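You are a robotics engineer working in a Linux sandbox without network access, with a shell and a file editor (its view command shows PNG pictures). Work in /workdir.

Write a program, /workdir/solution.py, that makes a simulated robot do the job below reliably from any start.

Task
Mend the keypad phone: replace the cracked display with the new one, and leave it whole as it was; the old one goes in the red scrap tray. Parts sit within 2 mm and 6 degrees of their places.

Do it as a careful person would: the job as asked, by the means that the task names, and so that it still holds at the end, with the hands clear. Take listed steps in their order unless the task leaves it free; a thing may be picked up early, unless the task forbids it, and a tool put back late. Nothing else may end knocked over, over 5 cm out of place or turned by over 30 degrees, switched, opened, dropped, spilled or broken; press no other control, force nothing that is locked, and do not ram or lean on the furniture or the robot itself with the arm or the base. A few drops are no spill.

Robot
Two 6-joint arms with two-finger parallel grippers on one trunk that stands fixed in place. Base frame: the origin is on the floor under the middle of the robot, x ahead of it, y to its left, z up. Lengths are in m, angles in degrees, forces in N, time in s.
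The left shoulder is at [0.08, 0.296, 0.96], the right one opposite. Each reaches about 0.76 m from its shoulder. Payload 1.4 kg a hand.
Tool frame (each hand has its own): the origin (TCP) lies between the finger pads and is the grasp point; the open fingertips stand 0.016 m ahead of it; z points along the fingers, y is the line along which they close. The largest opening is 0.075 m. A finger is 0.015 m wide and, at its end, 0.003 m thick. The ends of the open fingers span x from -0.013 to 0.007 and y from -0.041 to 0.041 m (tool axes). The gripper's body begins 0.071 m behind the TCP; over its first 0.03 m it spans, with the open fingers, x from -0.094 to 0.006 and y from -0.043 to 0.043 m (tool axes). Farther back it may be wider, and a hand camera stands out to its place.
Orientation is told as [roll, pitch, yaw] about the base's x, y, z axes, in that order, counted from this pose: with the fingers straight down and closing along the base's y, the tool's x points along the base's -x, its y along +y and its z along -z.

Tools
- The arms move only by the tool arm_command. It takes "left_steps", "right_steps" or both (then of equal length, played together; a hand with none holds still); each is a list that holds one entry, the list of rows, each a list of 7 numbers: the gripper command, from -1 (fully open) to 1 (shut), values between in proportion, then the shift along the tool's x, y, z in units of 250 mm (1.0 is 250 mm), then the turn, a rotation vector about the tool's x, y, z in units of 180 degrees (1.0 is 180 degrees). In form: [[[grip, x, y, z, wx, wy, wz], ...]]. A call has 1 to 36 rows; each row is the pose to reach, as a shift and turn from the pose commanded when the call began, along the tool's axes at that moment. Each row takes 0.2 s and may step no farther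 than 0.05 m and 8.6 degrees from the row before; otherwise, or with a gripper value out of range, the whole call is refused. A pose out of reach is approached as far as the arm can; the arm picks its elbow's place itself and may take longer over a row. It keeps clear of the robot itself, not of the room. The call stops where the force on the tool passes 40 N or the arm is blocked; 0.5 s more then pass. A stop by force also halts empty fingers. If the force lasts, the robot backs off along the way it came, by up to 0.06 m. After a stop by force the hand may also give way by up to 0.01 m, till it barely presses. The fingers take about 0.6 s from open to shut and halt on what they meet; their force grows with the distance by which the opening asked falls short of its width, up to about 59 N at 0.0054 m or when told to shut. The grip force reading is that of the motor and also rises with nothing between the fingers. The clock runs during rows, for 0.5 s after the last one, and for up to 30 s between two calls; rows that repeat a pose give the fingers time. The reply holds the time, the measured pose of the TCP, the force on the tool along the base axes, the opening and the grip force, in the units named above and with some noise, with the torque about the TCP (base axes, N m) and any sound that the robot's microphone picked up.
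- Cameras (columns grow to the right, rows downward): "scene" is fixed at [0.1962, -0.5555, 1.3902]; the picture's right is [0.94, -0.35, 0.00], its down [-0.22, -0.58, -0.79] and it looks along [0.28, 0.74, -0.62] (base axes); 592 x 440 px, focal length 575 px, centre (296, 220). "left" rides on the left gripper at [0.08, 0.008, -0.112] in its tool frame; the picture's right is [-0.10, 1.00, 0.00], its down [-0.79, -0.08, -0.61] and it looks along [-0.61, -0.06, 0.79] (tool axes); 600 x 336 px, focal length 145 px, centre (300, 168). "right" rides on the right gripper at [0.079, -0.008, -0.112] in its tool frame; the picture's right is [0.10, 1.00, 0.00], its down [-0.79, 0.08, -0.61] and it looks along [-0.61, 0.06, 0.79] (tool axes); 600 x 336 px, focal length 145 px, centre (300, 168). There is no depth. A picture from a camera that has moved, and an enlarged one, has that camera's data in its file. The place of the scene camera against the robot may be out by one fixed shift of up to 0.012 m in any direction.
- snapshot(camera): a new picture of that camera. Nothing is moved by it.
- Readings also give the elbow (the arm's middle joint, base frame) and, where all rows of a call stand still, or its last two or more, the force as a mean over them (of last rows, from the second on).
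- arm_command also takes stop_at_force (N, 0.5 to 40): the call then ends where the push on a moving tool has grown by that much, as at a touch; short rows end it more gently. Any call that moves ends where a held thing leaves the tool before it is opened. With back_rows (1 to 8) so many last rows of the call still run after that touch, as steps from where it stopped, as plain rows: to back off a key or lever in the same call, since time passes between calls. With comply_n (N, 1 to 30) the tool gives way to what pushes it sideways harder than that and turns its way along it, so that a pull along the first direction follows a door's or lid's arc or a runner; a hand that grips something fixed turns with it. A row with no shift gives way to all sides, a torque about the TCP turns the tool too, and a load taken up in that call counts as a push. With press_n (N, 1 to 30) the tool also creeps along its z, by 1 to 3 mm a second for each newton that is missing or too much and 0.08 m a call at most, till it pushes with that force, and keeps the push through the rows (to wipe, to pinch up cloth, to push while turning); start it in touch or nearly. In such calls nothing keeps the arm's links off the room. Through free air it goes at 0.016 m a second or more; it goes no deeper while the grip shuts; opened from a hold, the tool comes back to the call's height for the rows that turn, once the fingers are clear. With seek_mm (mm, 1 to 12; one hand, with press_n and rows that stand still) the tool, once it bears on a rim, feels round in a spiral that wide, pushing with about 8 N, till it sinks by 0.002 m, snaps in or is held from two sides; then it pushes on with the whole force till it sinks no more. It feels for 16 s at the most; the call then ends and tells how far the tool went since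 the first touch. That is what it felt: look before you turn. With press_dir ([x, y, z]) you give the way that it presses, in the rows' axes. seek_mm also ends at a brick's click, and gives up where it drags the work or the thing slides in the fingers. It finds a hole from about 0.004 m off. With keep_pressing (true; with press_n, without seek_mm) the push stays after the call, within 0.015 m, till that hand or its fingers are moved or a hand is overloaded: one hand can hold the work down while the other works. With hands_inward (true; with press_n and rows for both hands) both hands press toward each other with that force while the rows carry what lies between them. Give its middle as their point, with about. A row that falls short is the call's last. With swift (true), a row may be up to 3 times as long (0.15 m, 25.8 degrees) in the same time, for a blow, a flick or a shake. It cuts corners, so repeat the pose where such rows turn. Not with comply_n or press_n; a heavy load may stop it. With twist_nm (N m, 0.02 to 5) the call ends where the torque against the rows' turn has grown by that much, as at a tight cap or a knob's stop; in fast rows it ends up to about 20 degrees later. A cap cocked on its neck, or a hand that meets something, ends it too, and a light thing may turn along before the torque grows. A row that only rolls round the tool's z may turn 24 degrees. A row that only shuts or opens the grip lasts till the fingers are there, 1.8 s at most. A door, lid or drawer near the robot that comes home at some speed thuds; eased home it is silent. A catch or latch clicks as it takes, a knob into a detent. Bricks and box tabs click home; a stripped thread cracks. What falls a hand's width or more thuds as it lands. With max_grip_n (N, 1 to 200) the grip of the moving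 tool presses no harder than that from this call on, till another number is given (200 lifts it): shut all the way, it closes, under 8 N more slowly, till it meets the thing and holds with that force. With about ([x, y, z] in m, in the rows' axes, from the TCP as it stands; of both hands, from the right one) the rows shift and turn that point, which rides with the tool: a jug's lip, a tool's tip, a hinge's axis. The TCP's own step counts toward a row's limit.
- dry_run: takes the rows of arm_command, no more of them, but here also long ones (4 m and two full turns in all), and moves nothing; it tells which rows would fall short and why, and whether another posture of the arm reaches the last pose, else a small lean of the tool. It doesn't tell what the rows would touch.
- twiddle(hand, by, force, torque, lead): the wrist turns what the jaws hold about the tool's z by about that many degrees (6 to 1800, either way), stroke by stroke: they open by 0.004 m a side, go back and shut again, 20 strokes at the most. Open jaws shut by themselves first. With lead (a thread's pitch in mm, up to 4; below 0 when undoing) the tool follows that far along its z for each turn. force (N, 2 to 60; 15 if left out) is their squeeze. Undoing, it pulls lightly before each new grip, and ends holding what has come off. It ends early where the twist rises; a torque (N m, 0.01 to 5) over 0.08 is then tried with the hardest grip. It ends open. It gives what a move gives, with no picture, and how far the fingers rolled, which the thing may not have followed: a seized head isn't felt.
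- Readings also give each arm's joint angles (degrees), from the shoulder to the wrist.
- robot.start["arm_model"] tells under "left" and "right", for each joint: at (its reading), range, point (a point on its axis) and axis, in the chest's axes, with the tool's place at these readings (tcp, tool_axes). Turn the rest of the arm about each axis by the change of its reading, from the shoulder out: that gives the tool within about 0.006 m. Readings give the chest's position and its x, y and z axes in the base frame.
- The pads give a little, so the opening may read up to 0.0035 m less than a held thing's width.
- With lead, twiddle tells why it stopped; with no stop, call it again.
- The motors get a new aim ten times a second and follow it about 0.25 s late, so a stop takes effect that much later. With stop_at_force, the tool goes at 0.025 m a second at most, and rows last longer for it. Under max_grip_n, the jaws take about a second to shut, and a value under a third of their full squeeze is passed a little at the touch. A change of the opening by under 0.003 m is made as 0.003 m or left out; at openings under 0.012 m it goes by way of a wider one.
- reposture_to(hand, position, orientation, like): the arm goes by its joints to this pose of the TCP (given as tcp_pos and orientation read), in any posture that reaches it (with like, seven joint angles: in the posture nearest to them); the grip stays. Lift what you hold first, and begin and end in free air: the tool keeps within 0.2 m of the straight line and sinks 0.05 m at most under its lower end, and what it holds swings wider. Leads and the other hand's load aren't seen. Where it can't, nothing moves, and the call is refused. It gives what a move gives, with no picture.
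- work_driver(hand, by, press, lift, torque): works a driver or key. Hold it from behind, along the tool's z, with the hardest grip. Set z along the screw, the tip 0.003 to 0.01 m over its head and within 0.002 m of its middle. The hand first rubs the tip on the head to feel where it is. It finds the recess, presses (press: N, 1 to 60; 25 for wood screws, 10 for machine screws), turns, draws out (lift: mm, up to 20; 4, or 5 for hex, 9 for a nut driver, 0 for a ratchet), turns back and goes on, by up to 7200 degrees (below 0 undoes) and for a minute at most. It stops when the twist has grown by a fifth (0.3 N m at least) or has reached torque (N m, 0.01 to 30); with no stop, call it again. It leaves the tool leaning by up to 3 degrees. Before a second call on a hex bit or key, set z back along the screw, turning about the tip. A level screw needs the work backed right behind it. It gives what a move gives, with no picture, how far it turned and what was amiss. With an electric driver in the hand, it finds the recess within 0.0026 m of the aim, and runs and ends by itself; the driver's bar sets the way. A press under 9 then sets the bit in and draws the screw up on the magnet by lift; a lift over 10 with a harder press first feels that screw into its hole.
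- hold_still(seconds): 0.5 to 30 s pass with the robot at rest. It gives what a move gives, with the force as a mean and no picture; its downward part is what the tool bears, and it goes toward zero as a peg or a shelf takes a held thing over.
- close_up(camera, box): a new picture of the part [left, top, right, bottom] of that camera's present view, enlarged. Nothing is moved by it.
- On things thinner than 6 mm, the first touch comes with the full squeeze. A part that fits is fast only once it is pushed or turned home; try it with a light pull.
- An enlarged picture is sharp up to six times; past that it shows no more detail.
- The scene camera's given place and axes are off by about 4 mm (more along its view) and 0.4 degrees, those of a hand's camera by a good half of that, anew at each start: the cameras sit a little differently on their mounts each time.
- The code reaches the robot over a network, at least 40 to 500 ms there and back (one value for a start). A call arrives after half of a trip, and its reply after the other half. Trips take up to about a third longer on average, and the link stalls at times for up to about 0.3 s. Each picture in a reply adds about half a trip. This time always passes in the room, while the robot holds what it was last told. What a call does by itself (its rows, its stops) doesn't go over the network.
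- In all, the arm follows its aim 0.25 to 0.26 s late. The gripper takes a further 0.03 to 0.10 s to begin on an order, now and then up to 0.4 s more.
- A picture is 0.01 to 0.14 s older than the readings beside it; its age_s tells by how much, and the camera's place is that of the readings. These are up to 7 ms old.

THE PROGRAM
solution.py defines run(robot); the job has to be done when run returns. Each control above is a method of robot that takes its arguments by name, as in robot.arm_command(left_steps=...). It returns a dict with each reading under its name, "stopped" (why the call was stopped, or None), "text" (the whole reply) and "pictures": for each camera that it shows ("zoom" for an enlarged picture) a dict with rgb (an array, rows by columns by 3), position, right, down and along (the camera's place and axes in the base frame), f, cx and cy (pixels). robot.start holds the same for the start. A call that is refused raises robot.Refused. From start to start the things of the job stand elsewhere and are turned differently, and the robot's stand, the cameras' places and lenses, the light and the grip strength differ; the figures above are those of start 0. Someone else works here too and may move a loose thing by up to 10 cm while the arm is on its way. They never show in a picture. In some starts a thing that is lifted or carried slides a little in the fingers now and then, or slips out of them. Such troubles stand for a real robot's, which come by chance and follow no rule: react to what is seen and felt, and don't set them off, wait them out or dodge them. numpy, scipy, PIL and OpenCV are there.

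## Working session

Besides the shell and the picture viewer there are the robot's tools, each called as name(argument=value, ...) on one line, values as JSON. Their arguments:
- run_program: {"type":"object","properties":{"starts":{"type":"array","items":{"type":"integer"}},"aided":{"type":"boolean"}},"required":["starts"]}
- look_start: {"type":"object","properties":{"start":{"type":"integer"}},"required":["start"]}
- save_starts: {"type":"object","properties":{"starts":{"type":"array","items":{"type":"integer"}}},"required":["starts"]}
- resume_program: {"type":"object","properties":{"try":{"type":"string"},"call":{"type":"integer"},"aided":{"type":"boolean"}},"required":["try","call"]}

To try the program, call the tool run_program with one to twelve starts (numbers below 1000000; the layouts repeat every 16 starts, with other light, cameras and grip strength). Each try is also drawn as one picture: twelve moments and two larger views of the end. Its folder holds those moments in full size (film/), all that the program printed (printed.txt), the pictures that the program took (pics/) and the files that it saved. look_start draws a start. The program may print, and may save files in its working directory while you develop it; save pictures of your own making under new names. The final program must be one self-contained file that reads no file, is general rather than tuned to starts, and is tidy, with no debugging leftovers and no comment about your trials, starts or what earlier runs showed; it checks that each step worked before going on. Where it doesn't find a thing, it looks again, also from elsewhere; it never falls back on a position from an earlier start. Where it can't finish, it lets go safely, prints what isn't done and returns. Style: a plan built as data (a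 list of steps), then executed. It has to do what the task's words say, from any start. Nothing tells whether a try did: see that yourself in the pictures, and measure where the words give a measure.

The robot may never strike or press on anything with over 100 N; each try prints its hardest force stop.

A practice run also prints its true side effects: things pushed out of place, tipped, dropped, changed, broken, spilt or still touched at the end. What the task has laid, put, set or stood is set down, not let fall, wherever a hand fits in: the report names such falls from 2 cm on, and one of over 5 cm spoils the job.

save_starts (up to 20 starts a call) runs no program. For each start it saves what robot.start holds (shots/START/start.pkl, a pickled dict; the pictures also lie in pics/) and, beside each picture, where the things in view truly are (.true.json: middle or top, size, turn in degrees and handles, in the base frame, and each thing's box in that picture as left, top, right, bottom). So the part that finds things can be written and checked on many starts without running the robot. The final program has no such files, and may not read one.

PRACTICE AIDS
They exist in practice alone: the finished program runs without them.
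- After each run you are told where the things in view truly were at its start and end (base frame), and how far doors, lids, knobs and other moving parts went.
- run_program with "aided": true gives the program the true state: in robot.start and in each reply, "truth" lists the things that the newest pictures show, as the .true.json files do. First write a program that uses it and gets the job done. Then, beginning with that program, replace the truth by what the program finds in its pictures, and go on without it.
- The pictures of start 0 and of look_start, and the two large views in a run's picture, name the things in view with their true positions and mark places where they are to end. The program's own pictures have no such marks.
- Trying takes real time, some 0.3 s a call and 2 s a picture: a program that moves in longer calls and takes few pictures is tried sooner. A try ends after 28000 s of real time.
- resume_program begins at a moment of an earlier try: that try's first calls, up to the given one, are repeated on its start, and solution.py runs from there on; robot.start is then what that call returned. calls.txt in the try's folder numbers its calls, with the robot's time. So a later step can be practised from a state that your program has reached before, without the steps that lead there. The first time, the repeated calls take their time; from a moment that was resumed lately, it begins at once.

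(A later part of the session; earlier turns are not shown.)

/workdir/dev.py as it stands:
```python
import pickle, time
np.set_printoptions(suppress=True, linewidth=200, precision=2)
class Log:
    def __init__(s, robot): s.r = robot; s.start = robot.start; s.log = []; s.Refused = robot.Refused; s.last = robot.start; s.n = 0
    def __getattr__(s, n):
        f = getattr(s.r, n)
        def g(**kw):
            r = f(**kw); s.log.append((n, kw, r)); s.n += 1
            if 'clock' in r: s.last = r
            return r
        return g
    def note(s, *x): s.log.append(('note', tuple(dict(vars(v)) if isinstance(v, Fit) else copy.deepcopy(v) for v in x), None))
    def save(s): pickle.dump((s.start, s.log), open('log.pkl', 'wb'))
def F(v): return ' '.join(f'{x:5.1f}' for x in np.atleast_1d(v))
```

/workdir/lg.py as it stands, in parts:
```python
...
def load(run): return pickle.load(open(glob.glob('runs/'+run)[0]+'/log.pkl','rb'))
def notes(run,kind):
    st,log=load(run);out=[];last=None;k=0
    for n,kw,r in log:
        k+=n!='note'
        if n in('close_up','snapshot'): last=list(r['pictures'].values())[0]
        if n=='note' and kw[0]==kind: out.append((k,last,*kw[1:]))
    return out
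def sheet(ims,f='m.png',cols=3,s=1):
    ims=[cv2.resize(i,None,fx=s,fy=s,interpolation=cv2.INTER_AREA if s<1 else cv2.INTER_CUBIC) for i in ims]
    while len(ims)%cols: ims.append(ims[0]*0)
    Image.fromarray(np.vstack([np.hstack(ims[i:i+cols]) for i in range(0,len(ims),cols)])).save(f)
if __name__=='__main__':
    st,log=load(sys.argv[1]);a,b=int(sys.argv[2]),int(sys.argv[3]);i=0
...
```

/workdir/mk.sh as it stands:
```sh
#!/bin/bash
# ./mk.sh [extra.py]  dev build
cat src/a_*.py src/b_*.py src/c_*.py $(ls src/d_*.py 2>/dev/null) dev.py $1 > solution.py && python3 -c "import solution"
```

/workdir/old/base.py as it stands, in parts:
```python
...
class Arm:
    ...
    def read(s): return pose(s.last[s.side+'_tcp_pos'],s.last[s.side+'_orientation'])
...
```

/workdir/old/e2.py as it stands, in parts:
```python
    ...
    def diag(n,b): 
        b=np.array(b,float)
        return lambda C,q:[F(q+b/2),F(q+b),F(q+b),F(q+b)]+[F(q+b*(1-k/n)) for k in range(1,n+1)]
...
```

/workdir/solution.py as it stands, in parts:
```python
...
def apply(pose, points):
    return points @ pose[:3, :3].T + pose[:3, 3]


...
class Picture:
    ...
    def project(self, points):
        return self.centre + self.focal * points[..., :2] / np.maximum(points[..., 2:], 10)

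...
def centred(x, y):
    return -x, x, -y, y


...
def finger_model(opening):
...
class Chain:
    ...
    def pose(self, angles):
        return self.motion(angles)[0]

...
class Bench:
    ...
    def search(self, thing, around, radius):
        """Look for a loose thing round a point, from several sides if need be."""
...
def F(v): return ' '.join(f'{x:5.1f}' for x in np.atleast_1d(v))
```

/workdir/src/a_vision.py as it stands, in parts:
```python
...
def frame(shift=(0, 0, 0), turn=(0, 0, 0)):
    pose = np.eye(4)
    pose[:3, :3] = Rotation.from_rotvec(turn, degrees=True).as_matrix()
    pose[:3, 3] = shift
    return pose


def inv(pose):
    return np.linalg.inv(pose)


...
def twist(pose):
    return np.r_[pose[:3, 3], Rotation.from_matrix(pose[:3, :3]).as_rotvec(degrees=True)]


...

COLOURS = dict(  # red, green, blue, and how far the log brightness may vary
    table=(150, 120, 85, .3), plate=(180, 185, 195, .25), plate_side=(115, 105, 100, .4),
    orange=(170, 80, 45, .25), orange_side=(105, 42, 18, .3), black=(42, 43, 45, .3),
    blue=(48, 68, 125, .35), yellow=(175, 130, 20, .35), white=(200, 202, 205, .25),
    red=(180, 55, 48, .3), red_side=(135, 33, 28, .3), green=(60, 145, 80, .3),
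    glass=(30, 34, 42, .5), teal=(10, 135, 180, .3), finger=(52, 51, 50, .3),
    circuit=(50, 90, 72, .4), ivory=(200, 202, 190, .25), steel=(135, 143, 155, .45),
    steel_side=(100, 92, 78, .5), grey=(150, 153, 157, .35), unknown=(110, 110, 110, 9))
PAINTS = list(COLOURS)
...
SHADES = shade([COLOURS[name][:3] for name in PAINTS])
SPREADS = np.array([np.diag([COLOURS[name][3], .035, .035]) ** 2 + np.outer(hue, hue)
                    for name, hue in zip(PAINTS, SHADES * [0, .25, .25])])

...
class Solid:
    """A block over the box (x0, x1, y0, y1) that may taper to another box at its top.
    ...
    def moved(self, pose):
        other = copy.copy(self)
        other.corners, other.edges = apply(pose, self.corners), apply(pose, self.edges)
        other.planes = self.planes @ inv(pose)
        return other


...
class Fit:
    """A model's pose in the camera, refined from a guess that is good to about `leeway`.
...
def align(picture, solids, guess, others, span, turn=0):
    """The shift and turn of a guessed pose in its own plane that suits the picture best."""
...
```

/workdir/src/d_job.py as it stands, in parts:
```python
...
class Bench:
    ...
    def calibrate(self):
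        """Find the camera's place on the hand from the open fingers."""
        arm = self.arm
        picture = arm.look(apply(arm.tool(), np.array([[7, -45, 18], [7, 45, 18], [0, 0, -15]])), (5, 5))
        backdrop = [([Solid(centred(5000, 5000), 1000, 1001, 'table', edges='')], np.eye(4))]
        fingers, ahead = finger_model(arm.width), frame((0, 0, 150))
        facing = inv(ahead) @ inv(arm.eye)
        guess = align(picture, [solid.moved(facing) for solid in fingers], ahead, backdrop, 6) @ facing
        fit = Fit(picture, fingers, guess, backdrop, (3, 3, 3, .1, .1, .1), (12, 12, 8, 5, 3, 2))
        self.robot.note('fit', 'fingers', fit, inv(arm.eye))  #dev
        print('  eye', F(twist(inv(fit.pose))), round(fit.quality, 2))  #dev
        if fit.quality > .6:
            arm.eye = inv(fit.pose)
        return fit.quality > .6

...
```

run_program(starts=[2], aided=true)

```text
start 2: the program crashed; ended at 40 s after 56 calls; force stops 0; side effects: none; picture: runs/026_start2/film.png
truly, at the start (base frame, m): new display middle [0.278, 0.222, 0.755], turned -68.0 degrees; keypad middle [0.4, 0.06, 0.775], turned -90.0 degrees; keypad phone body middle [0.4, 0.085, 0.766], turned -90.0 degrees; blue front cover middle [0.4, 0.085, 0.774], turned -90.0 degrees; yellow guard middle [0.4, 0.138, 0.773], turned -90.0 degrees; yellow guard middle [0.4, 0.032, 0.773], turned -90.0 degrees; cracked display middle [0.4, 0.109, 0.771], turned -90.0 degrees; red scrap tray inside top [0.42, -0.215, 0.744], turned -90.0 degrees; display rest board middle [0.278, 0.222, 0.746], turned -72.0 degrees; red scrap tray middle [0.42, -0.215, 0.751], turned -90.0 degrees; phone repair leaflet middle [0.578, 0.081, 0.873], turned -87.0 degrees
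truly, at the end (base frame, m): new display middle [0.278, 0.222, 0.755], turned -68.0 degrees; keypad middle [0.4, 0.06, 0.775], turned -90.0 degrees; keypad phone body middle [0.4, 0.085, 0.766], turned -90.0 degrees; blue front cover middle [0.4, 0.085, 0.774], turned -90.0 degrees; yellow guard middle [0.4, 0.138, 0.773], turned -90.0 degrees; yellow guard middle [0.4, 0.032, 0.773], turned -90.0 degrees; cracked display middle [0.4, 0.109, 0.771], turned -90.0 degrees; red scrap tray inside top [0.42, -0.215, 0.744], turned -90.0 degrees; aluminium plunger middle [0.296, -0.541, 0.781], turned -90.0 degrees; aluminium plunger middle [0.352, -0.541, 0.781], turned -90.0 degrees; display rest board middle [0.278, 0.222, 0.746], turned -72.0 degrees; green cartridge middle [0.408, -0.541, 0.789], turned -90.0 degrees; aluminium plunger middle [0.296, -0.593, 0.781], turned -90.0 degrees; red scrap tray middle [0.42, -0.215, 0.751], turned -90.0 degrees; aluminium plunger middle [0.352, -0.593, 0.781], turned -90.0 degrees; blue cartridge middle [0.464, -0.541, 0.789], turned -90.0 degrees
.1  21.5
    not seen new display 0.2 32 -11.6  -4.0  -0.1  -0.1  -0.2 -71.9
    not seen new display 0.0 0   0.0   0.0   0.0  -0.0  -0.0 -75.0
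     sighting 0.84 [-133. -121.] 0
     sighting 0.59 [-149. -121.] -10
    not seen new display 0.47 86  -3.6  -2.2   0.9   0.0  -0.1  22.0
    not seen new display 0.46 81  12.5  -2.2   0.8  -0.0  -0.1  22.0
     sighting 0.65 [-137.  103.] 0
     sighting 0.57 [-125.  119.] -90
     sighting 0.54 [-13. -45.] 10
    not seen new display 0.21 10   2.1  -7.7   0.0  -0.0  -0.1   2.1
    not seen new display 0.0 5   9.0  10.1  -0.4   0.1  -0.0 -67.6
    not seen new display 0.0 0 -12.2   2.9   0.0  -0.0   0.0 -90.0
     sighting 0.82 [-127. -121.] 0
     sighting 0.76 [-143. -127.] -90
    not seen new display 0.25 47  -6.2  -4.8   0.1   0.0  -0.0  22.0
    not seen new display 0.25 43   9.9   1.2   0.0  -0.0  -0.0  22.0
     sighting 0.93 [-137. -117.] -90
     sighting 0.87 [-11.  11.] -90
     sighting 0.6 [-153. -121.] 80
    not seen new display 0.39 68   0.1  -3.2   0.3   0.0  -0.0  21.5
    not seen new display 0.0 0   0.0   0.0   0.0  -0.0  -0.0 -75.0
    not seen new display 0.2 33 -11.7  -9.2  -0.0   0.0  -0.0  17.8
     sighting 0.76 [-15.  29.] -90
     sighting 0.74 [-7. -1.] -90
     sighting 0.62 [-249.  121.] 0
    not seen new display 0.0 0   0.0   0.0  -0.0  -0.0  -0.0 -75.0
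    not seen new display 0.0 0   0.0   0.0   0.0  -0.0  -0.0 -75.0
    not seen new display 0.0 0  -3.1  11.6   0.0  -0.0  -0.0 -67.5
     sighting 0.92 [-137. -117.] -90
     sighting 0.55 [-121. -115.] 10
     sighting 0.53 [-157. -121.] 80
    not seen new display 0.24 42  -2.0  -2.1   0.0   0.0  -0.0 -68.6
    not seen new display 0.15 25   7.0  14.1  -0.1  -0.0  -0.0 -72.4
    not seen new display 0.33 42 -16.6  10.3   0.1  -0.0  -0.0 -72.2
Traceback (most recent call last):
  File "solution.py", line 1179, in run
    getattr(bench, action)(*names)
    ~~~~~~~~~~~~~~~~~~~~~~^^^^^^^^
  File "solution.py", line 1135, in survey
    self.search(self.things['new display'], np.array([-170, -40]), 150)
    ~~~~~~~~~~~^^^^^^^^^^^^^^^^^^^^^^^^^^^^^^^^^^^^^^^^^^^^^^^^^^^^^^^^
  File "solution.py", line 883, in search
    raise Trouble('the %s was not found' % thing.name)
<run_path>.Trouble: the new display was not found
```

```bash
cd /workdir && head -20 runs/026_start2/printed.txt; cat > fits.py <<'E'
# python3 fits.py RUN pattern [from to] : overlay of logged fits
from solution import *
from lg import *
import re
def overlay(pic,fit,tag):
    P=Picture(pic);im=pic['rgb'].copy()
    if 'points' in fit:
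        for p,g in zip(P.project(apply(fit['pose'],fit['points'])),fit['good']):
            cv2.circle(im,(int(round(p[0]*16)),int(round(p[1]*16))),14,(0,255,0) if g else (255,0,255),-1,cv2.LINE_AA,4)
    cv2.putText(im,tag+f" q{fit['quality']:.2f} n{fit['count']}",(4,16),0,.55,(0,0,0),3);cv2.putText(im,tag+f" q{fit['quality']:.2f} n{fit['count']}",(4,16),0,.55,(255,255,255),1)
    return im
if __name__=='__main__':
    a,b=(int(sys.argv[3]),int(sys.argv[4])) if len(sys.argv)>4 else (0,1e9)
    N=[n for n in notes(sys.argv[1],'fit') if re.search(sys.argv[2],n[2]) and a<=n[0]<=b]
    if len(N)>12: N=[N[int(i)] for i in np.linspace(0,len(N)-1,12)]
    sheet([overlay(n[1],n[3],f'{n[0]} {n[2]}') for n in N],'m.png',3 if len(N)>4 else 2,1 if len(N)>4 else 1.5)
E
python3 fits.py 026_start2 'fingers|loose' 0 22
```

```text
survey 0 0.0 0
     sighting 0.7 [407.  76.] -90
     sighting 0.37 [ 701. -146.] 0
     sighting 0.37 [500.  64.] 180
  eye  80.4   8.8 -114.0 -28.4 -31.5  91.8 0.46
  eye  77.6   7.1 -109.0 -28.4 -31.5  91.8 0.65
     sighting 0.93 [-137. -119.] -90
     sighting 0.87 [-9.  9.] -90
     sighting 0.59 [-153. -123.] 80
    not seen new display 0.31 62   0.4  -3.2  -0.2   0.1  -0.0  21.7
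    not seen new display 0.0 0   0.0   0.0   0.0   0.0   0.0 -75.0
    not seen new display 0.19 37 -10.5  -8.8  -0.1  -0.0   0.0  17.8
     sighting 0.77 [-11.  27.] -90
     sighting 0.74 [-11.  -3.] -90
     sighting 0.67 [-243.  119.] -90
    not seen new display 0.0 0   7.5  -1.1   0.0   0.0   0.0 -90.0
    not seen new display 0.0 0   0.0   0.0   0.0   0.0   0.0 -75.0
    not seen new display 0.0 0   0.0   0.0   0.0   0.0   0.0 -75.0
     sighting 0.92 [-135. -119.] -90
     sighting 0.87 [-7. 15.] -90
```

View /workdir/m.png

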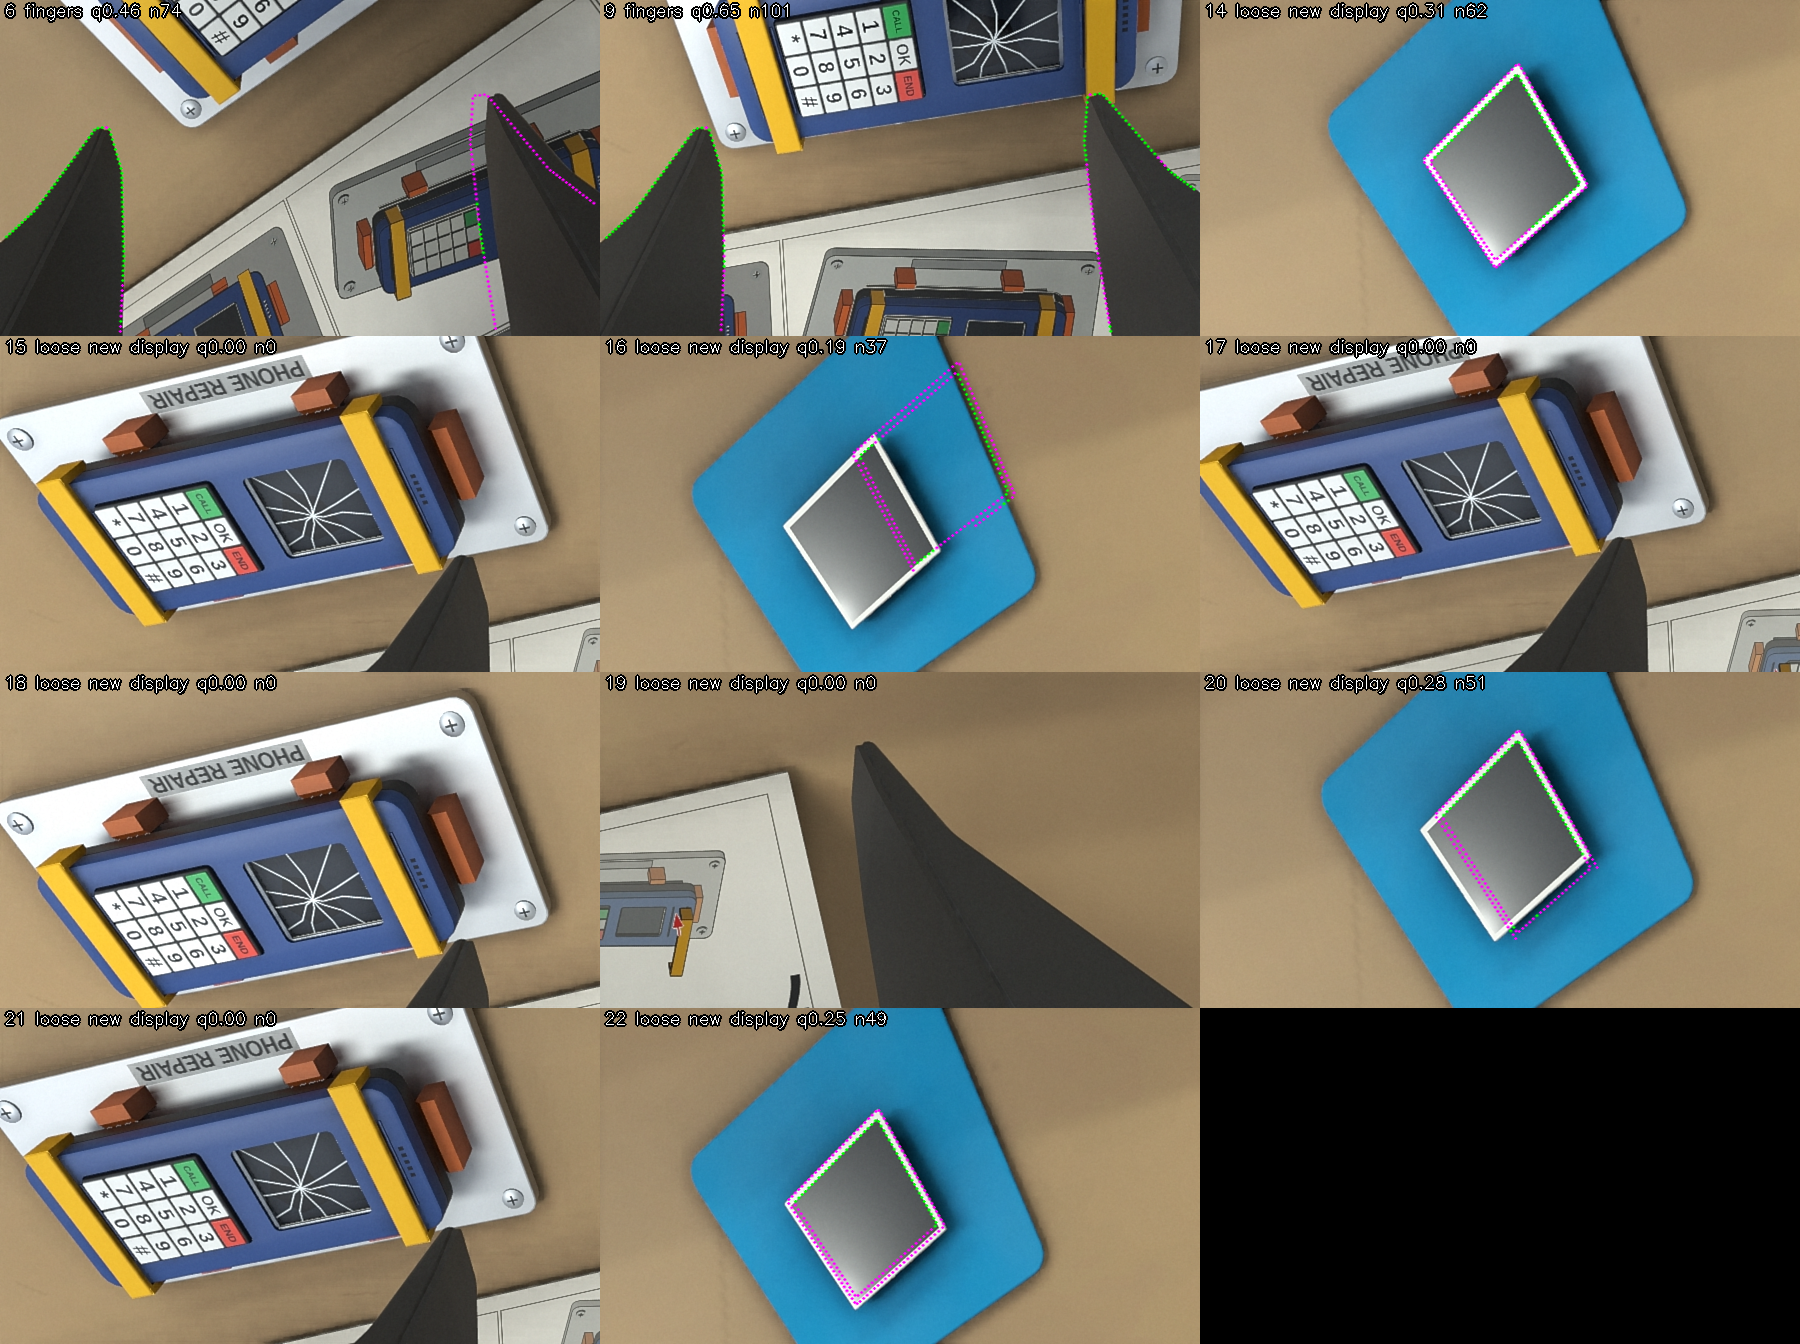

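```bash
cd /workdir && python3 - <<'E'
import json
t=json.load(open('shots/2/pics/000_scene.true.json'))
for x in (t if isinstance(t,list) else t.get('things',t)): print(x)
E
```

```text
{'name': 'new display', 'centre': [0.278, 0.222, 0.755], 'size': [0.038, 0.033, 0.005], 'yaw': -68.0, 'tilt': 0, 'foot_top_z': [0.753, 0.758], 'box': [173, 270, 201, 298]}
{'name': 'keypad', 'centre': [0.4, 0.06, 0.775], 'size': [0.046, 0.038, 0.009], 'yaw': -90.0, 'tilt': 0, 'foot_top_z': [0.77, 0.78], 'box': [206, 163, 235, 189]}
{'name': 'keypad phone body', 'centre': [0.4, 0.085, 0.766], 'size': [0.13, 0.052, 0.012], 'yaw': -90.0, 'tilt': 0, 'foot_top_z': [0.76, 0.773], 'box': [175, 177, 245, 216]}
{'name': 'blue front cover', 'centre': [0.4, 0.085, 0.774], 'size': [0.13, 0.052, 0.009], 'yaw': -90.0, 'tilt': 0, 'foot_top_z': [0.769, 0.778], 'box': [173, 155, 245, 215]}
{'name': 'yellow guard', 'centre': [0.4, 0.138, 0.773], 'size': [0.009, 0.058, 0.014], 'yaw': -90.0, 'tilt': 0, 'foot_top_z': [0.766, 0.78], 'box': [174, 187, 197, 216]}
{'name': 'yellow guard', 'centre': [0.4, 0.032, 0.773], 'size': [0.009, 0.058, 0.014], 'yaw': -90.0, 'tilt': 0, 'foot_top_z': [0.766, 0.78], 'box': [222, 154, 244, 182]}
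{'name': 'cracked display', 'centre': [0.4, 0.109, 0.771], 'size': [0.038, 0.033, 0.005], 'yaw': -90.0, 'tilt': 0, 'foot_top_z': [0.769, 0.774], 'box': [187, 181, 210, 203]}
{'name': 'red scrap tray inside', 'top': [0.42, -0.215, 0.744], 'size': [0.11, 0.09], 'yaw': -90.0}
{'name': 'display rest board', 'centre': [0.278, 0.222, 0.746], 'size': [0.09, 0.08, 0.013], 'yaw': -72.0, 'tilt': 0, 'foot_top_z': [0.74, 0.753], 'box': [156, 254, 220, 318]}
{'name': 'red scrap tray', 'centre': [0.42, -0.215, 0.751], 'size': [0.12, 0.1, 0.022], 'yaw': -90.0, 'tilt': 0, 'foot_top_z': [0.74, 0.762], 'box': [292, 73, 368, 130]}
{'name': 'phone repair leaflet', 'centre': [0.578, 0.081, 0.873], 'size': [0.42, 0.193, 0.265], 'yaw': -87.0, 'tilt': 0, 'foot_top_z': [0.74, 1.005], 'box': [17, 0, 268, 223]}
```

```bash
cd /workdir && python3 - <<'E'
s=open('src/a_vision.py').read()
s=s.replace("""COLOURS = dict(  # red, green, blue, and how far the log brightness may vary""","""COLOURS = dict(  # red, green, blue, how far the log brightness may vary, and if unusual, the hue""")
s=s.replace("""grey=(150, 153, 157, .35), unknown=(110, 110, 110, 9))""","""grey=(150, 153, 157, .35), backdrop=(150, 145, 135, .3, .5),
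    unknown=(110, 110, 110, 9))""")
s=s.replace("""SPREADS = np.array([np.diag([COLOURS[name][3], .035, .035]) ** 2 + np.outer(hue, hue)
                    for name, hue in zip(PAINTS, SHADES * [0, .25, .25])])""","""SPREADS = np.array([np.diag(np.r_[colour[3], np.resize(colour[4:] or .035, 2)]) ** 2 + np.outer(hue, hue)
                    for colour, hue in zip(COLOURS.values(), SHADES * [0, .25, .25])])""")
open('src/a_vision.py','w').write(s)
s=open('src/d_job.py').read()
s=s.replace("1000, 1001, 'table', edges","1000, 1001, 'backdrop', edges")
s=s.replace("""        self.search(self.things['new display'], np.array([-170, -40]), 150)
""","""        self.search(self.things['board'], np.array([-170, -40]), 150)
        self.search(self.things['new display'], self.things['board'].pose[:3, 3], 100)
""")
open('src/d_job.py','w').write(s)
E
./mk.sh; cat > t3.py <<'E'
from solution import *
from lg import *
for run in sorted(glob.glob('runs/024*'))+['runs/026_start2']:
  run=run[5:]
  N=[(n[1],n[4]) for n in notes(run,'shot') if n[2]=='fingers']+[(n[1],inv(n[4])) for n in notes(run,'fit') if n[2]=='fingers']
  for p,eye in N:
        picture=Picture(p)
        backdrop = [([Solid(centred(5000, 5000), 1000, 1001, 'backdrop', edges='')], np.eye(4))]
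        fingers, ahead = finger_model(75), frame((0, 0, 150))
        facing = inv(ahead) @ inv(eye)
        guess = align(picture, [solid.moved(facing) for solid in fingers], ahead, backdrop, 6) @ facing
        fit = Fit(picture, fingers, guess, backdrop, (3, 3, 3, .1, .1, .1), (12, 12, 8, 5, 3, 2))
        print(run,F(twist(inv(fit.pose))[:3]-eye[:3,3]),round(fit.quality,2),fit.count)
E
python3 t3.py
```

```text
024_start16  -1.5  -1.0  -1.6 0.96 153
024_start16  -1.5  -1.0  -1.6 0.92 148
024_start16  -2.5   0.2   3.8 0.86 130
024_start17  -0.0   0.8  -0.0 0.94 145
024_start17  -0.0   0.8  -0.0 0.85 132
024_start17   4.2  -1.1  -1.3 0.97 149
024_start20   1.5  -1.5   0.8 0.87 133
024_start20   1.5  -1.5   0.8 0.98 150
024_start20  -4.1   1.3   5.2 0.83 125
024_start21  -0.8  -0.2   1.8 0.92 141
024_start21  -0.8  -0.2   1.8 0.93 142
024_start21  -0.7  -0.3   3.3 0.85 127
024_start24   4.2  -1.2  -0.9 0.89 135
024_start24   4.2  -1.1  -1.0 0.93 140
024_start24   2.0   0.2  -1.2 0.97 151
024_start25   2.9  -1.6   2.4 0.86 127
024_start25   2.9  -1.6   2.6 0.95 139
024_start25   4.3   1.6  -4.7 0.94 148
024_start27   1.3  -1.9   0.3 0.96 147
024_start27   1.3  -1.9   0.4 0.92 139
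024_start27   0.8   0.3   0.5 0.91 140
024_start28  -1.6   0.0   1.6 0.95 148
024_start28  -1.5   0.0   1.6 0.97 150
024_start28   4.2  -3.4   0.1 0.9 133
024_start29   2.8   2.2  -0.5 0.98 147
024_start29   2.8   2.2  -0.4 0.87 130
024_start29   2.8  -0.7   2.2 0.93 138
024_start31   1.9   1.3  -2.1 0.96 149
024_start31   1.8   1.3  -2.1 0.92 143
024_start31  -0.8  -0.8   3.6 0.93 139
026_start2  -3.0   0.1   1.8 0.81 126
026_start2  -3.1   0.0   1.8 0.95 148
```

run_program(starts=[2], aided=true)

```text
start 2: the program ran to its end; ended at 761 s after 526 calls; force stops 0; side effects: none; picture: runs/027_start2/film.png
truly, at the start (base frame, m): new display middle [0.278, 0.222, 0.755], turned -68.0 degrees; keypad middle [0.4, 0.06, 0.775], turned -90.0 degrees; keypad phone body middle [0.4, 0.085, 0.766], turned -90.0 degrees; blue front cover middle [0.4, 0.085, 0.774], turned -90.0 degrees; yellow guard middle [0.4, 0.138, 0.773], turned -90.0 degrees; yellow guard middle [0.4, 0.032, 0.773], turned -90.0 degrees; cracked display middle [0.4, 0.109, 0.771], turned -90.0 degrees; red scrap tray inside top [0.42, -0.215, 0.744], turned -90.0 degrees; display rest board middle [0.278, 0.222, 0.746], turned -72.0 degrees; red scrap tray middle [0.42, -0.215, 0.751], turned -90.0 degrees; phone repair leaflet middle [0.578, 0.081, 0.873], turned -87.0 degrees
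truly, at the end (base frame, m): new display middle [0.4, 0.109, 0.771], turned -90.0 degrees; keypad middle [0.4, 0.06, 0.775], turned -90.0 degrees; keypad phone body middle [0.4, 0.085, 0.766], turned -90.0 degrees; blue front cover middle [0.4, 0.085, 0.774], turned -90.0 degrees; yellow guard middle [0.4, 0.138, 0.773], turned -90.0 degrees; yellow guard middle [0.4, 0.032, 0.773], turned -90.0 degrees; cracked display middle [0.424, -0.22, 0.746], turned -90.0 degrees; red scrap tray inside top [0.42, -0.215, 0.744], turned -90.0 degrees; display rest board middle [0.278, 0.222, 0.746], turned -72.0 degrees; aluminium plunger middle [0.296, -0.541, 0.781], turned -90.0 degrees; aluminium plunger middle [0.352, -0.541, 0.781], turned -90.0 degrees; green cartridge middle [0.408, -0.541, 0.789], turned -90.0 degrees; red scrap tray middle [0.42, -0.215, 0.751], turned -90.0 degrees; aluminium plunger middle [0.296, -0.593, 0.781], turned -90.0 degrees; aluminium plunger middle [0.352, -0.593, 0.781], turned -90.0 degrees; blue cartridge middle [0.464, -0.541, 0.789], turned -90.0 degrees
rom two sides; the commanded pose is now th
   pressed  -1.5   0.2   1.4  -0.5  -0.1   0.3 snap, snap slip   0.0   0.0   1.2   0.0  -1.7  -0.0   6.1
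   seated  -1.5   0.1   1.2   0.4  -0.1   0.3 0.96
put_on top guard 402 639.9 39
  carry top guard left   0.0   0.0   0.0   0.0
     at   0.1   1.7  -2.2   0.5  -0.5   0.1 0.87
     at   0.3   1.9  -2.4   0.5  -0.5   0.1 0.91
     at   0.8   2.0  -2.5   0.6  -0.6   0.2 0.91
     at   1.0   2.1  -2.6   0.6  -0.6   0.2 0.91
     at   1.1   2.5  -2.5   0.8  -0.7   0.1 0.92
     at   1.4   3.4  -2.3   1.0  -0.9   0.2 0.92
     at   1.2   3.8  -1.8   1.2  -0.9   0.2 0.87
     at   1.1   3.8  -1.7   1.0  -0.7   0.2 0.84
     at   1.3   4.1  -1.9   1.0  -0.8   0.1 0.9
     at   1.4   4.3  -2.0   1.2  -0.8   0.4 0.9
     at   1.9   4.8  -2.1   1.2  -0.8  -0.2 0.9
     at   1.8   5.2  -1.8   1.4  -0.8  -0.1 0.88
   grip  57.4   1.6   4.4  -2.0   1.3  -0.8  -0.1
   pull  -2.7 16 
   held   0.0   0.2  -0.7  -0.3   2.2   0.4 0.86
     hover   0.1   0.4  10.4   0.3  -0.8   0.1 0.69 0.92
    stopped: stopped in row 3 (left hand): it sank and bears again, or is held from two sides; the commanded pose is now th
   pressed  -0.2   0.3  -0.0   0.4   1.0  -0.1 snap slip  -0.1  -0.0   0.1  -0.0   0.2   0.0   4.8
   seated  -0.3   0.1   0.1   0.0   0.5  -0.3 1.0
put_on bottom guard 461 695.1 42
  carry bottom guard left   0.0   0.0   0.0   0.0
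     at   1.9   1.3  -1.8   0.2  -0.3  -0.0 0.9
     at   1.9   1.1  -2.5   0.2  -0.4  -0.0 0.91
     at   1.4   0.7  -2.7   0.1  -0.5  -0.0 0.95
     at   3.4   2.3  -1.9   0.5  -0.9  -0.0 0.95
     at   3.8   2.8  -0.4   0.6  -1.1   0.1 0.91
     at   5.0   3.7  -0.5   0.6  -1.2  -0.0 0.9
     at   3.0   2.1  -0.4   0.3  -0.8  -0.0 0.9
     at   4.9   3.5  -0.7   0.6  -1.2  -0.1 0.9
     at   1.4   0.6  -2.8   0.2  -0.7   0.3 0.99
     at   2.5   1.7  -2.0   0.3  -0.8   0.1 0.91
     at   4.0   2.9  -1.8   0.4  -1.0   0.1 0.88
     at   2.1   1.3  -2.8   0.2  -0.7   0.1 0.91
   grip  57.4   2.1   1.3  -2.6   0.2  -0.7   0.1
   pull  -2.3 21 
   held  -0.1   0.1  -0.6  -0.0   2.1  -0.0 0.82
     hover   1.3   1.1  14.6   0.2  -0.2   0.2 0.99 0.92
     hover   0.5   0.3  12.3   0.2  -0.1   0.2 1.0 0.91
    stopped: stopped in row 3 (left hand): it sank and bears again, or is held from two sides; the commanded pose is now th
   pressed  -1.3   0.2   0.5  -0.0   2.3   0.3 snap slip  -0.0  -0.0   0.2  -0.1   0.2   0.1   4.8
   seated  -0.5  -0.1   0.4  -0.2   0.6   0.1 0.99
finish 524 755.2 47
```

```bash
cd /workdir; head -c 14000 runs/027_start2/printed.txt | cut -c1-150
```

```text
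survey 0 0.0 0
     sighting 0.7 [404.  76.] -90
     sighting 0.37 [497.  64.] 180
     sighting 0.37 [ 698. -146.] 0
  eye  77.6   7.1 -109.0 -28.4 -31.5  91.8 0.81
     sighting 0.69 [-136. -122.] 20
     sighting 0.4 [-170. -124.] 80
  found board -136.5 -122.5   0.0   0.0   0.0  17.6 0.92
     sighting 0.95 [-136. -120.] -90
     sighting 0.75 [-134. -136.] 0
     sighting 0.74 [-152. -126.] 0
  found new display -136.8 -122.5  13.0   0.0   0.0  21.6 0.93
     sighting 0.85 [310.  32.] 0
     sighting 0.55 [352.  36.] 10
     sighting 0.47 [268.  26.] 10
  found tray 306.9  28.8   0.0   0.0   0.0   0.3 0.9
  spot cover left   0.0 -100.0   4.0
  spot bottom guard left 120.0 -40.0   3.2
  spot keypad left -120.0   0.0   5.8
  spot top guard left -180.0   0.0   5.1
  spot retainer left 110.0 -130.0   7.5
take_off top guard 22 26.5 8
  carry top guard left   0.0   0.0   0.0   0.0
     at   0.0  -0.2   0.0  -0.4   0.1   0.1 0.97
   grip  57.4   0.2   0.2   0.1  -0.4   0.1   0.1
   pull  -7.4 21 pop
   held   0.2  -0.0  -0.9   0.1   1.4  -0.2 0.89
   held   0.3  -0.0  -0.6   0.0   0.7  -0.0 0.85
   down 0  -0.1  -0.3  -2.7  -0.2   0.2   0.0  -0.3  -0.1   5.9
take_off bottom guard 47 57.5 9
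  carry bottom guard left   0.0   0.0   0.0   0.0
     at   1.3  -0.3   1.0  -0.1  -0.2   0.0 0.99
     at   0.3  -0.8  -0.9  -0.2   0.0   0.0 0.99
     at  -0.0  -0.5  -0.9  -0.0   0.1  -0.0 0.99
     at   1.0   0.2   0.3   0.0  -0.0  -0.0 0.99
   grip  57.4   1.2  -0.1   0.4  -0.0  -0.1  -0.1
   pull  -4.1 16 pop
   held   0.3   0.2  -0.8  -0.1   2.1   0.1 0.86
    held not seen 0.0
   held   0.1   0.1  -0.3  -0.0   0.5   0.0 0.88
   down 0  -0.2   0.2   0.1  -0.0   0.4  -0.0   1.6  -2.9   5.5
take_off cover 80 92.8 11
  carry cover left   0.0   0.0   0.0   0.0
     at   1.4  -0.3   1.8  -0.2  -0.4  -0.2 0.83
     at   0.8  -0.4  -0.6  -0.2  -0.2  -0.1 0.84
   grip  51.3   0.5  -0.0  -0.6  -0.1  -0.2  -0.1
   pull  -1.2 16 
   held  -0.3  -0.1   0.9  -0.0   0.3   0.1 0.95
   BODY? 0.69
   held  -0.3   0.1   0.4  -0.0   0.2  -0.1 0.94
   down 0   0.2  -0.3   1.8  -0.2   0.2  -0.0  -1.7   0.5   7.8
take_off keypad 107 123.7 13
  carry keypad left   0.0   0.0   0.0   0.0
     at   1.0  -1.5   0.7  -0.3   0.0   0.1 0.89
   grip  32.7   1.4  -0.7   0.3  -0.1  -0.1   0.1
   pull  -0.8 16 
   held   0.9  -0.1  -1.8   0.2  -1.7   0.0 0.71
   held   0.1   0.0  -0.3   0.0   0.4  -0.0 0.8
   down 0   0.7  -0.3  -2.9  -0.4   0.1   0.0   0.3  -0.8   4.9
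take_off retainer 132 154.7 15
  carry retainer left   0.0   0.0   0.0   0.0
     at  -0.8   0.5   0.7   0.1   0.5   0.0 0.78
   grip  38.8  -0.3   0.4   0.8   0.0   0.4   0.1
   pull -10.3 26 pop
   held  -0.9   0.0   1.3  -0.1  -0.3  -0.1 0.92
   held  -0.1  -0.0  -0.0  -0.0  -0.2   0.0 0.98
   down 0   1.3  -0.3   2.9  -0.0  -0.1   0.1  -0.4   0.8   5.5
scrap cracked display 158 184.5 16
  spot cracked display left 170.0 -120.0   8.5
  carry cracked display left   0.0   0.0   0.0   0.0
     at  -0.2   0.1   1.6   0.2   0.1  -0.1 0.79
     at  -0.2  -0.2   0.2   0.0   0.2  -0.1 0.77
   grip  31.9   0.2  -0.2   0.0   0.0   0.1  -0.1
   pull  -2.5 16 
   held  -0.4  -0.0   0.0  -0.1   0.4   0.1 0.97
   held  -0.0   0.0   0.1  -0.1   0.3  -0.0 0.99
   down 0   0.3  -0.1   3.0   0.0   0.1  -0.2  -0.4  -1.6   4.9
  carry cracked display right   0.0   0.0 180.0   3.0
  eye  77.4  -9.0 -110.0 -30.5 -27.7  81.0 0.82
     at   0.5   1.1   0.4  -0.1  -0.1  -0.2 1.0
   grip  31.9  -0.1   1.6   0.1   0.0   0.1  -0.1
   pull  -3.1 11 
   held  -0.1  -0.1  -0.1  -0.1  -0.1  -0.4 0.99
   held  -0.0  -0.0  -0.1   0.0   0.3  -0.1 0.96
   down 0   0.2  -1.3  -1.2  -0.1  -0.2  -0.1  -1.5  -0.8   5.3
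put_on new display 212 258.4 20
  carry new display left   0.0   0.0   0.0   3.0
     at  -1.4  -0.5   0.1  -0.5   0.1   0.0 1.0
   grip  32.3  -1.3  -0.3   0.2  -0.5   0.1   0.0
   pull  -1.8 11 
   held   0.2  -0.0   0.2   0.1   0.2  -0.1 1.0
     hover  -0.1   0.3   4.7  -0.3  -0.1   0.1 0.81 0.96
   pressed  -0.1   0.3   0.6  -0.8   0.7   0.2  slip   0.0  -0.0  -0.0   0.0  -0.1   0.0  18.9
   seated   0.1   0.2  -0.2  -0.1  -0.1   0.2 0.97
put_on retainer 241 314.6 22
  carry retainer left   0.0   0.0   0.0   0.0
     at   0.2   0.2   1.1  -0.0   0.2  -0.0 0.98
     at   0.6   0.3   0.3   0.1  -0.2  -0.0 1.0
   grip  38.4   0.6   0.3   0.3   0.1  -0.2  -0.0
   pull  -2.5 16 
   held  -0.4   0.1  -0.0  -0.2   0.3   0.1 0.99
     hover  -0.5  -0.7   7.4  -0.2   0.2   0.1 0.8 0.89
   pressed  -0.9   0.5   2.8   1.7   0.6  -0.4  slip  -0.1   0.0   0.1  -0.0   0.3   0.0  18.7
     hover   0.1   0.2   7.6   0.2   0.3  -0.1 0.77 0.97
   pressed  -0.9   0.5   2.9   1.7   0.5  -0.7  slip  -0.1  -0.0   0.2  -0.0   0.2   0.0  18.8
     hover  -0.1   0.4   7.2   0.1   0.3   0.0 0.77 0.97
   pressed  -1.0   0.5   2.8   1.7   0.4  -0.4  slip  -0.1  -0.0   0.1  -0.0   0.2   0.0  18.7
     hover  -0.3   0.2   6.8  -0.1  -0.0  -0.0 0.78 0.95
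   pressed  -1.2   0.6   2.6   1.2   0.3   0.2  slip  -0.0  -0.0  -0.0  -0.0   0.1   0.0  18.9
     hover   0.3   0.7   8.5   0.3   0.2   0.1 0.76 0.96
   pressed  -1.1   0.5   2.6   1.5   0.5  -0.2  slip  -0.1   0.0   0.1  -0.0  -0.1   0.0  18.7
   seated  -0.4   0.2   2.8  -0.0  -1.5  -0.0 0.88
put_on keypad 299 452.4 27
  carry keypad left   0.0   0.0   0.0   0.0
     at  -1.2   0.6   0.5   0.0   0.1   0.1 0.83
   grip  32.7  -0.9   1.4   0.3   0.2   0.0   0.1
   pull  -3.0 16 
   held   1.3  -0.2  -2.1  -0.1  -1.4  -0.0 0.79
     hover   0.1   0.4   5.1  -0.2  -0.5   0.2 0.95 0.84
   pressed   1.0   0.7  -1.7  -0.2  -1.1  -0.2  slip   0.1  -0.0  -0.0   0.0  -0.4   0.0  19.0
     hover  -0.0   0.7   5.7  -0.0  -0.3   0.0 0.89 0.84
   pressed  -0.2   1.0  -1.4   0.3  -0.4  -0.7  slip   0.1   0.0   0.0  -0.1   0.3   0.2  19.0
     hover  -1.9  -1.6   3.0  -0.4   0.2   0.0 0.92 0.8
     hover  -0.8  -0.5   2.3  -0.3   0.2   0.1 0.91 0.82
   pressed   1.6   0.7  -2.1   0.4  -1.8  -0.6  slip   0.1  -0.0   0.1  -0.1   0.7   0.2  19.3
     hover  -1.3  -0.3   4.1  -0.3   0.0   0.1 0.88 0.82
     hover  -1.3  -0.7   3.5  -0.4  -0.0   0.1 0.87 0.82
     hover   0.8   1.7   3.2  -0.1  -0.2   0.1 0.88 0.82
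     hover  -0.5   0.5   2.9  -0.1   0.1   0.1 0.9 0.84
   pressed   1.3   3.0  -1.0   3.5  -2.4   0.1  slip   0.1   0.0   0.1  -0.0  -0.9  -0.1  19.4
     hover  -0.3   0.2   4.8  -0.2   0.3  -0.1 0.91 0.85
   pressed  -0.5   0.2  -1.1   0.2  -0.4  -0.3  slip   0.0   0.0   0.1  -0.0  -0.5  -0.0  19.1
   seated  -1.6   0.1   0.6  -0.6   0.5  -0.7 0.84
put_on cover 361 595.2 35
  carry cover left   0.0   0.0   0.0   0.0
     at   0.4  -0.2   0.9  -0.0   0.0  -0.2 0.92
     at  -0.6  -1.0  -1.4  -0.3   0.3  -0.1 0.96
     at   0.7   0.0  -0.3   0.0  -0.1   0.1 0.95
   grip  51.3   0.6   0.0  -0.3   0.0  -0.1   0.1
   pull  -1.2 11 
   held  -0.1  -0.0  -0.1  -0.1   0.3  -0.2 0.94
     hover  -1.8  -0.2   6.5  -0.1   0.0  -0.0 0.9 0.9
     hover  -1.8  -0.0   6.3  -0.2   0.2  -0.0 0.92 0.85
     hover  -1.7  -0.1   6.4  -0.2   0.1  -0.0 0.91 0.89
     hover  -1.6  -0.0   6.3  -0.2   0.2  -0.0 0.91 0.87
     hover  -1.9   0.0   6.6  -0.1   0.0  -0.0 0.91 0.85
     hover  -1.2   0.7   6.4  -0.0   0.1   0.0 0.92 0.91
    stopped: stopped in row 3 (left hand): it sank and bears again, or is held from two sides; the commanded pose is now th
   pressed  -1.5   0.2   1.4  -0.5  -0.1   0.3 snap, snap slip   0.0   0.0   1.2   0.0  -1.7  -0.0   6.1
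   seated  -1.5   0.1   1.2   0.4  -0.1   0.3 0.96
put_on top guard 402 639.9 39
  carry top guard left   0.0   0.0   0.0   0.0
     at   0.1   1.7  -2.2   0.5  -0.5   0.1 0.87
     at   0.3   1.9  -2.4   0.5  -0.5   0.1 0.91
     at   0.8   2.0  -2.5   0.6  -0.6   0.2 0.91
     at   1.0   2.1  -2.6   0.6  -0.6   0.2 0.91
     at   1.1   2.5  -2.5   0.8  -0.7   0.1 0.92
     at   1.4   3.4  -2.3   1.0  -0.9   0.2 0.92
     at   1.2   3.8  -1.8   1.2  -0.9   0.2 0.87
     at   1.1   3.8  -1.7   1.0  -0.7   0.2 0.84
     at   1.3   4.1  -1.9   1.0  -0.8   0.1 0.9
     at   1.4   4.3  -2.0   1.2  -0.8   0.4 0.9
     at   1.9   4.8  -2.1   1.2  -0.8  -0.2 0.9
     at   1.8   5.2  -1.8   1.4  -0.8  -0.1 0.88
   grip  57.4   1.6   4.4  -2.0   1.3  -0.8  -0.1
   pull  -2.7 16 
   held   0.0   0.2  -0.7  -0.3   2.2   0.4 0.86
     hover   0.1   0.4  10.4   0.3  -0.8   0.1 0.69 0.92
    stopped: stopped in row 3 (left hand): it sank and bears again, or is held from two sides; the commanded pose is now th
   pressed  -0.2   0.3  -0.0   0.4   1.0  -0.1 snap slip  -0.1  -0.0   0.1  -0.0   0.2   0.0   4.8
   seated  -0.3   0.1   0.1   0.0   0.5  -0.3 1.0
put_on bottom guard 461 695.1 42
  carry bottom guard left   0.0   0.0   0.0   0.0
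     at   1.9   1.3  -1.8   0.2  -0.3  -0.0 0.9
     at   1.9   1.1  -2.5   0.2  -0.4  -0.0 0.91
     at   1.4   0.7  -2.7   0.1  -0.5  -0.0 0.95
     at   3.4   2.3  -1.9   0.5  -0.9  -0.0 0.95
     at   3.8   2.8  -0.4   0.6  -1.1   0.1 0.91
     at   5.0   3.7  -0.5   0.6  -1.2  -0.0 0.9
     at   3.0   2.1  -0.4   0.3  -0.8  -0.0 0.9
     at   4.9   3.5  -0.7   0.6  -1.2  -0.1 0.9
     at   1.4   0.6  -2.8   0.2  -0.7   0.3 0.99
     at   2.5   1.7  -2.0   0.3  -0.8   0.1 0.91
     at   4.0   2.9  -1.8   0.4  -1.0   0.1 0.88
     at   2.1   1.3  -2.8   0.2  -0.7   0.1 0.91
   grip  57.4   2.1   1.3  -2.6   0.2  -0.7   0.1
   pull  -2.3 21 
   held  -0.1   0.1  -0.6  -0.0   2.1  -0.0 0.82
     hover   1.3   1.1  14.6   0.2  -0.2   0.2 0.99 0.92
     hover   0.5   0.3  12.3   0.2  -0.1   0.2 1.0 0.91
    stopped: stopped in row 3 (left hand): it sank and bears again, or is held from two sides; the commanded pose is now th
   pressed  -1.3   0.2   0.5  -0.0   2.3   0.3 snap slip  -0.0  -0.0   0.2  -0.1   0.2   0.1   4.8
   seated  -0.5  -0.1   0.4  -0.2   0.6   0.1 0.99
finish 524 755.2 47
```

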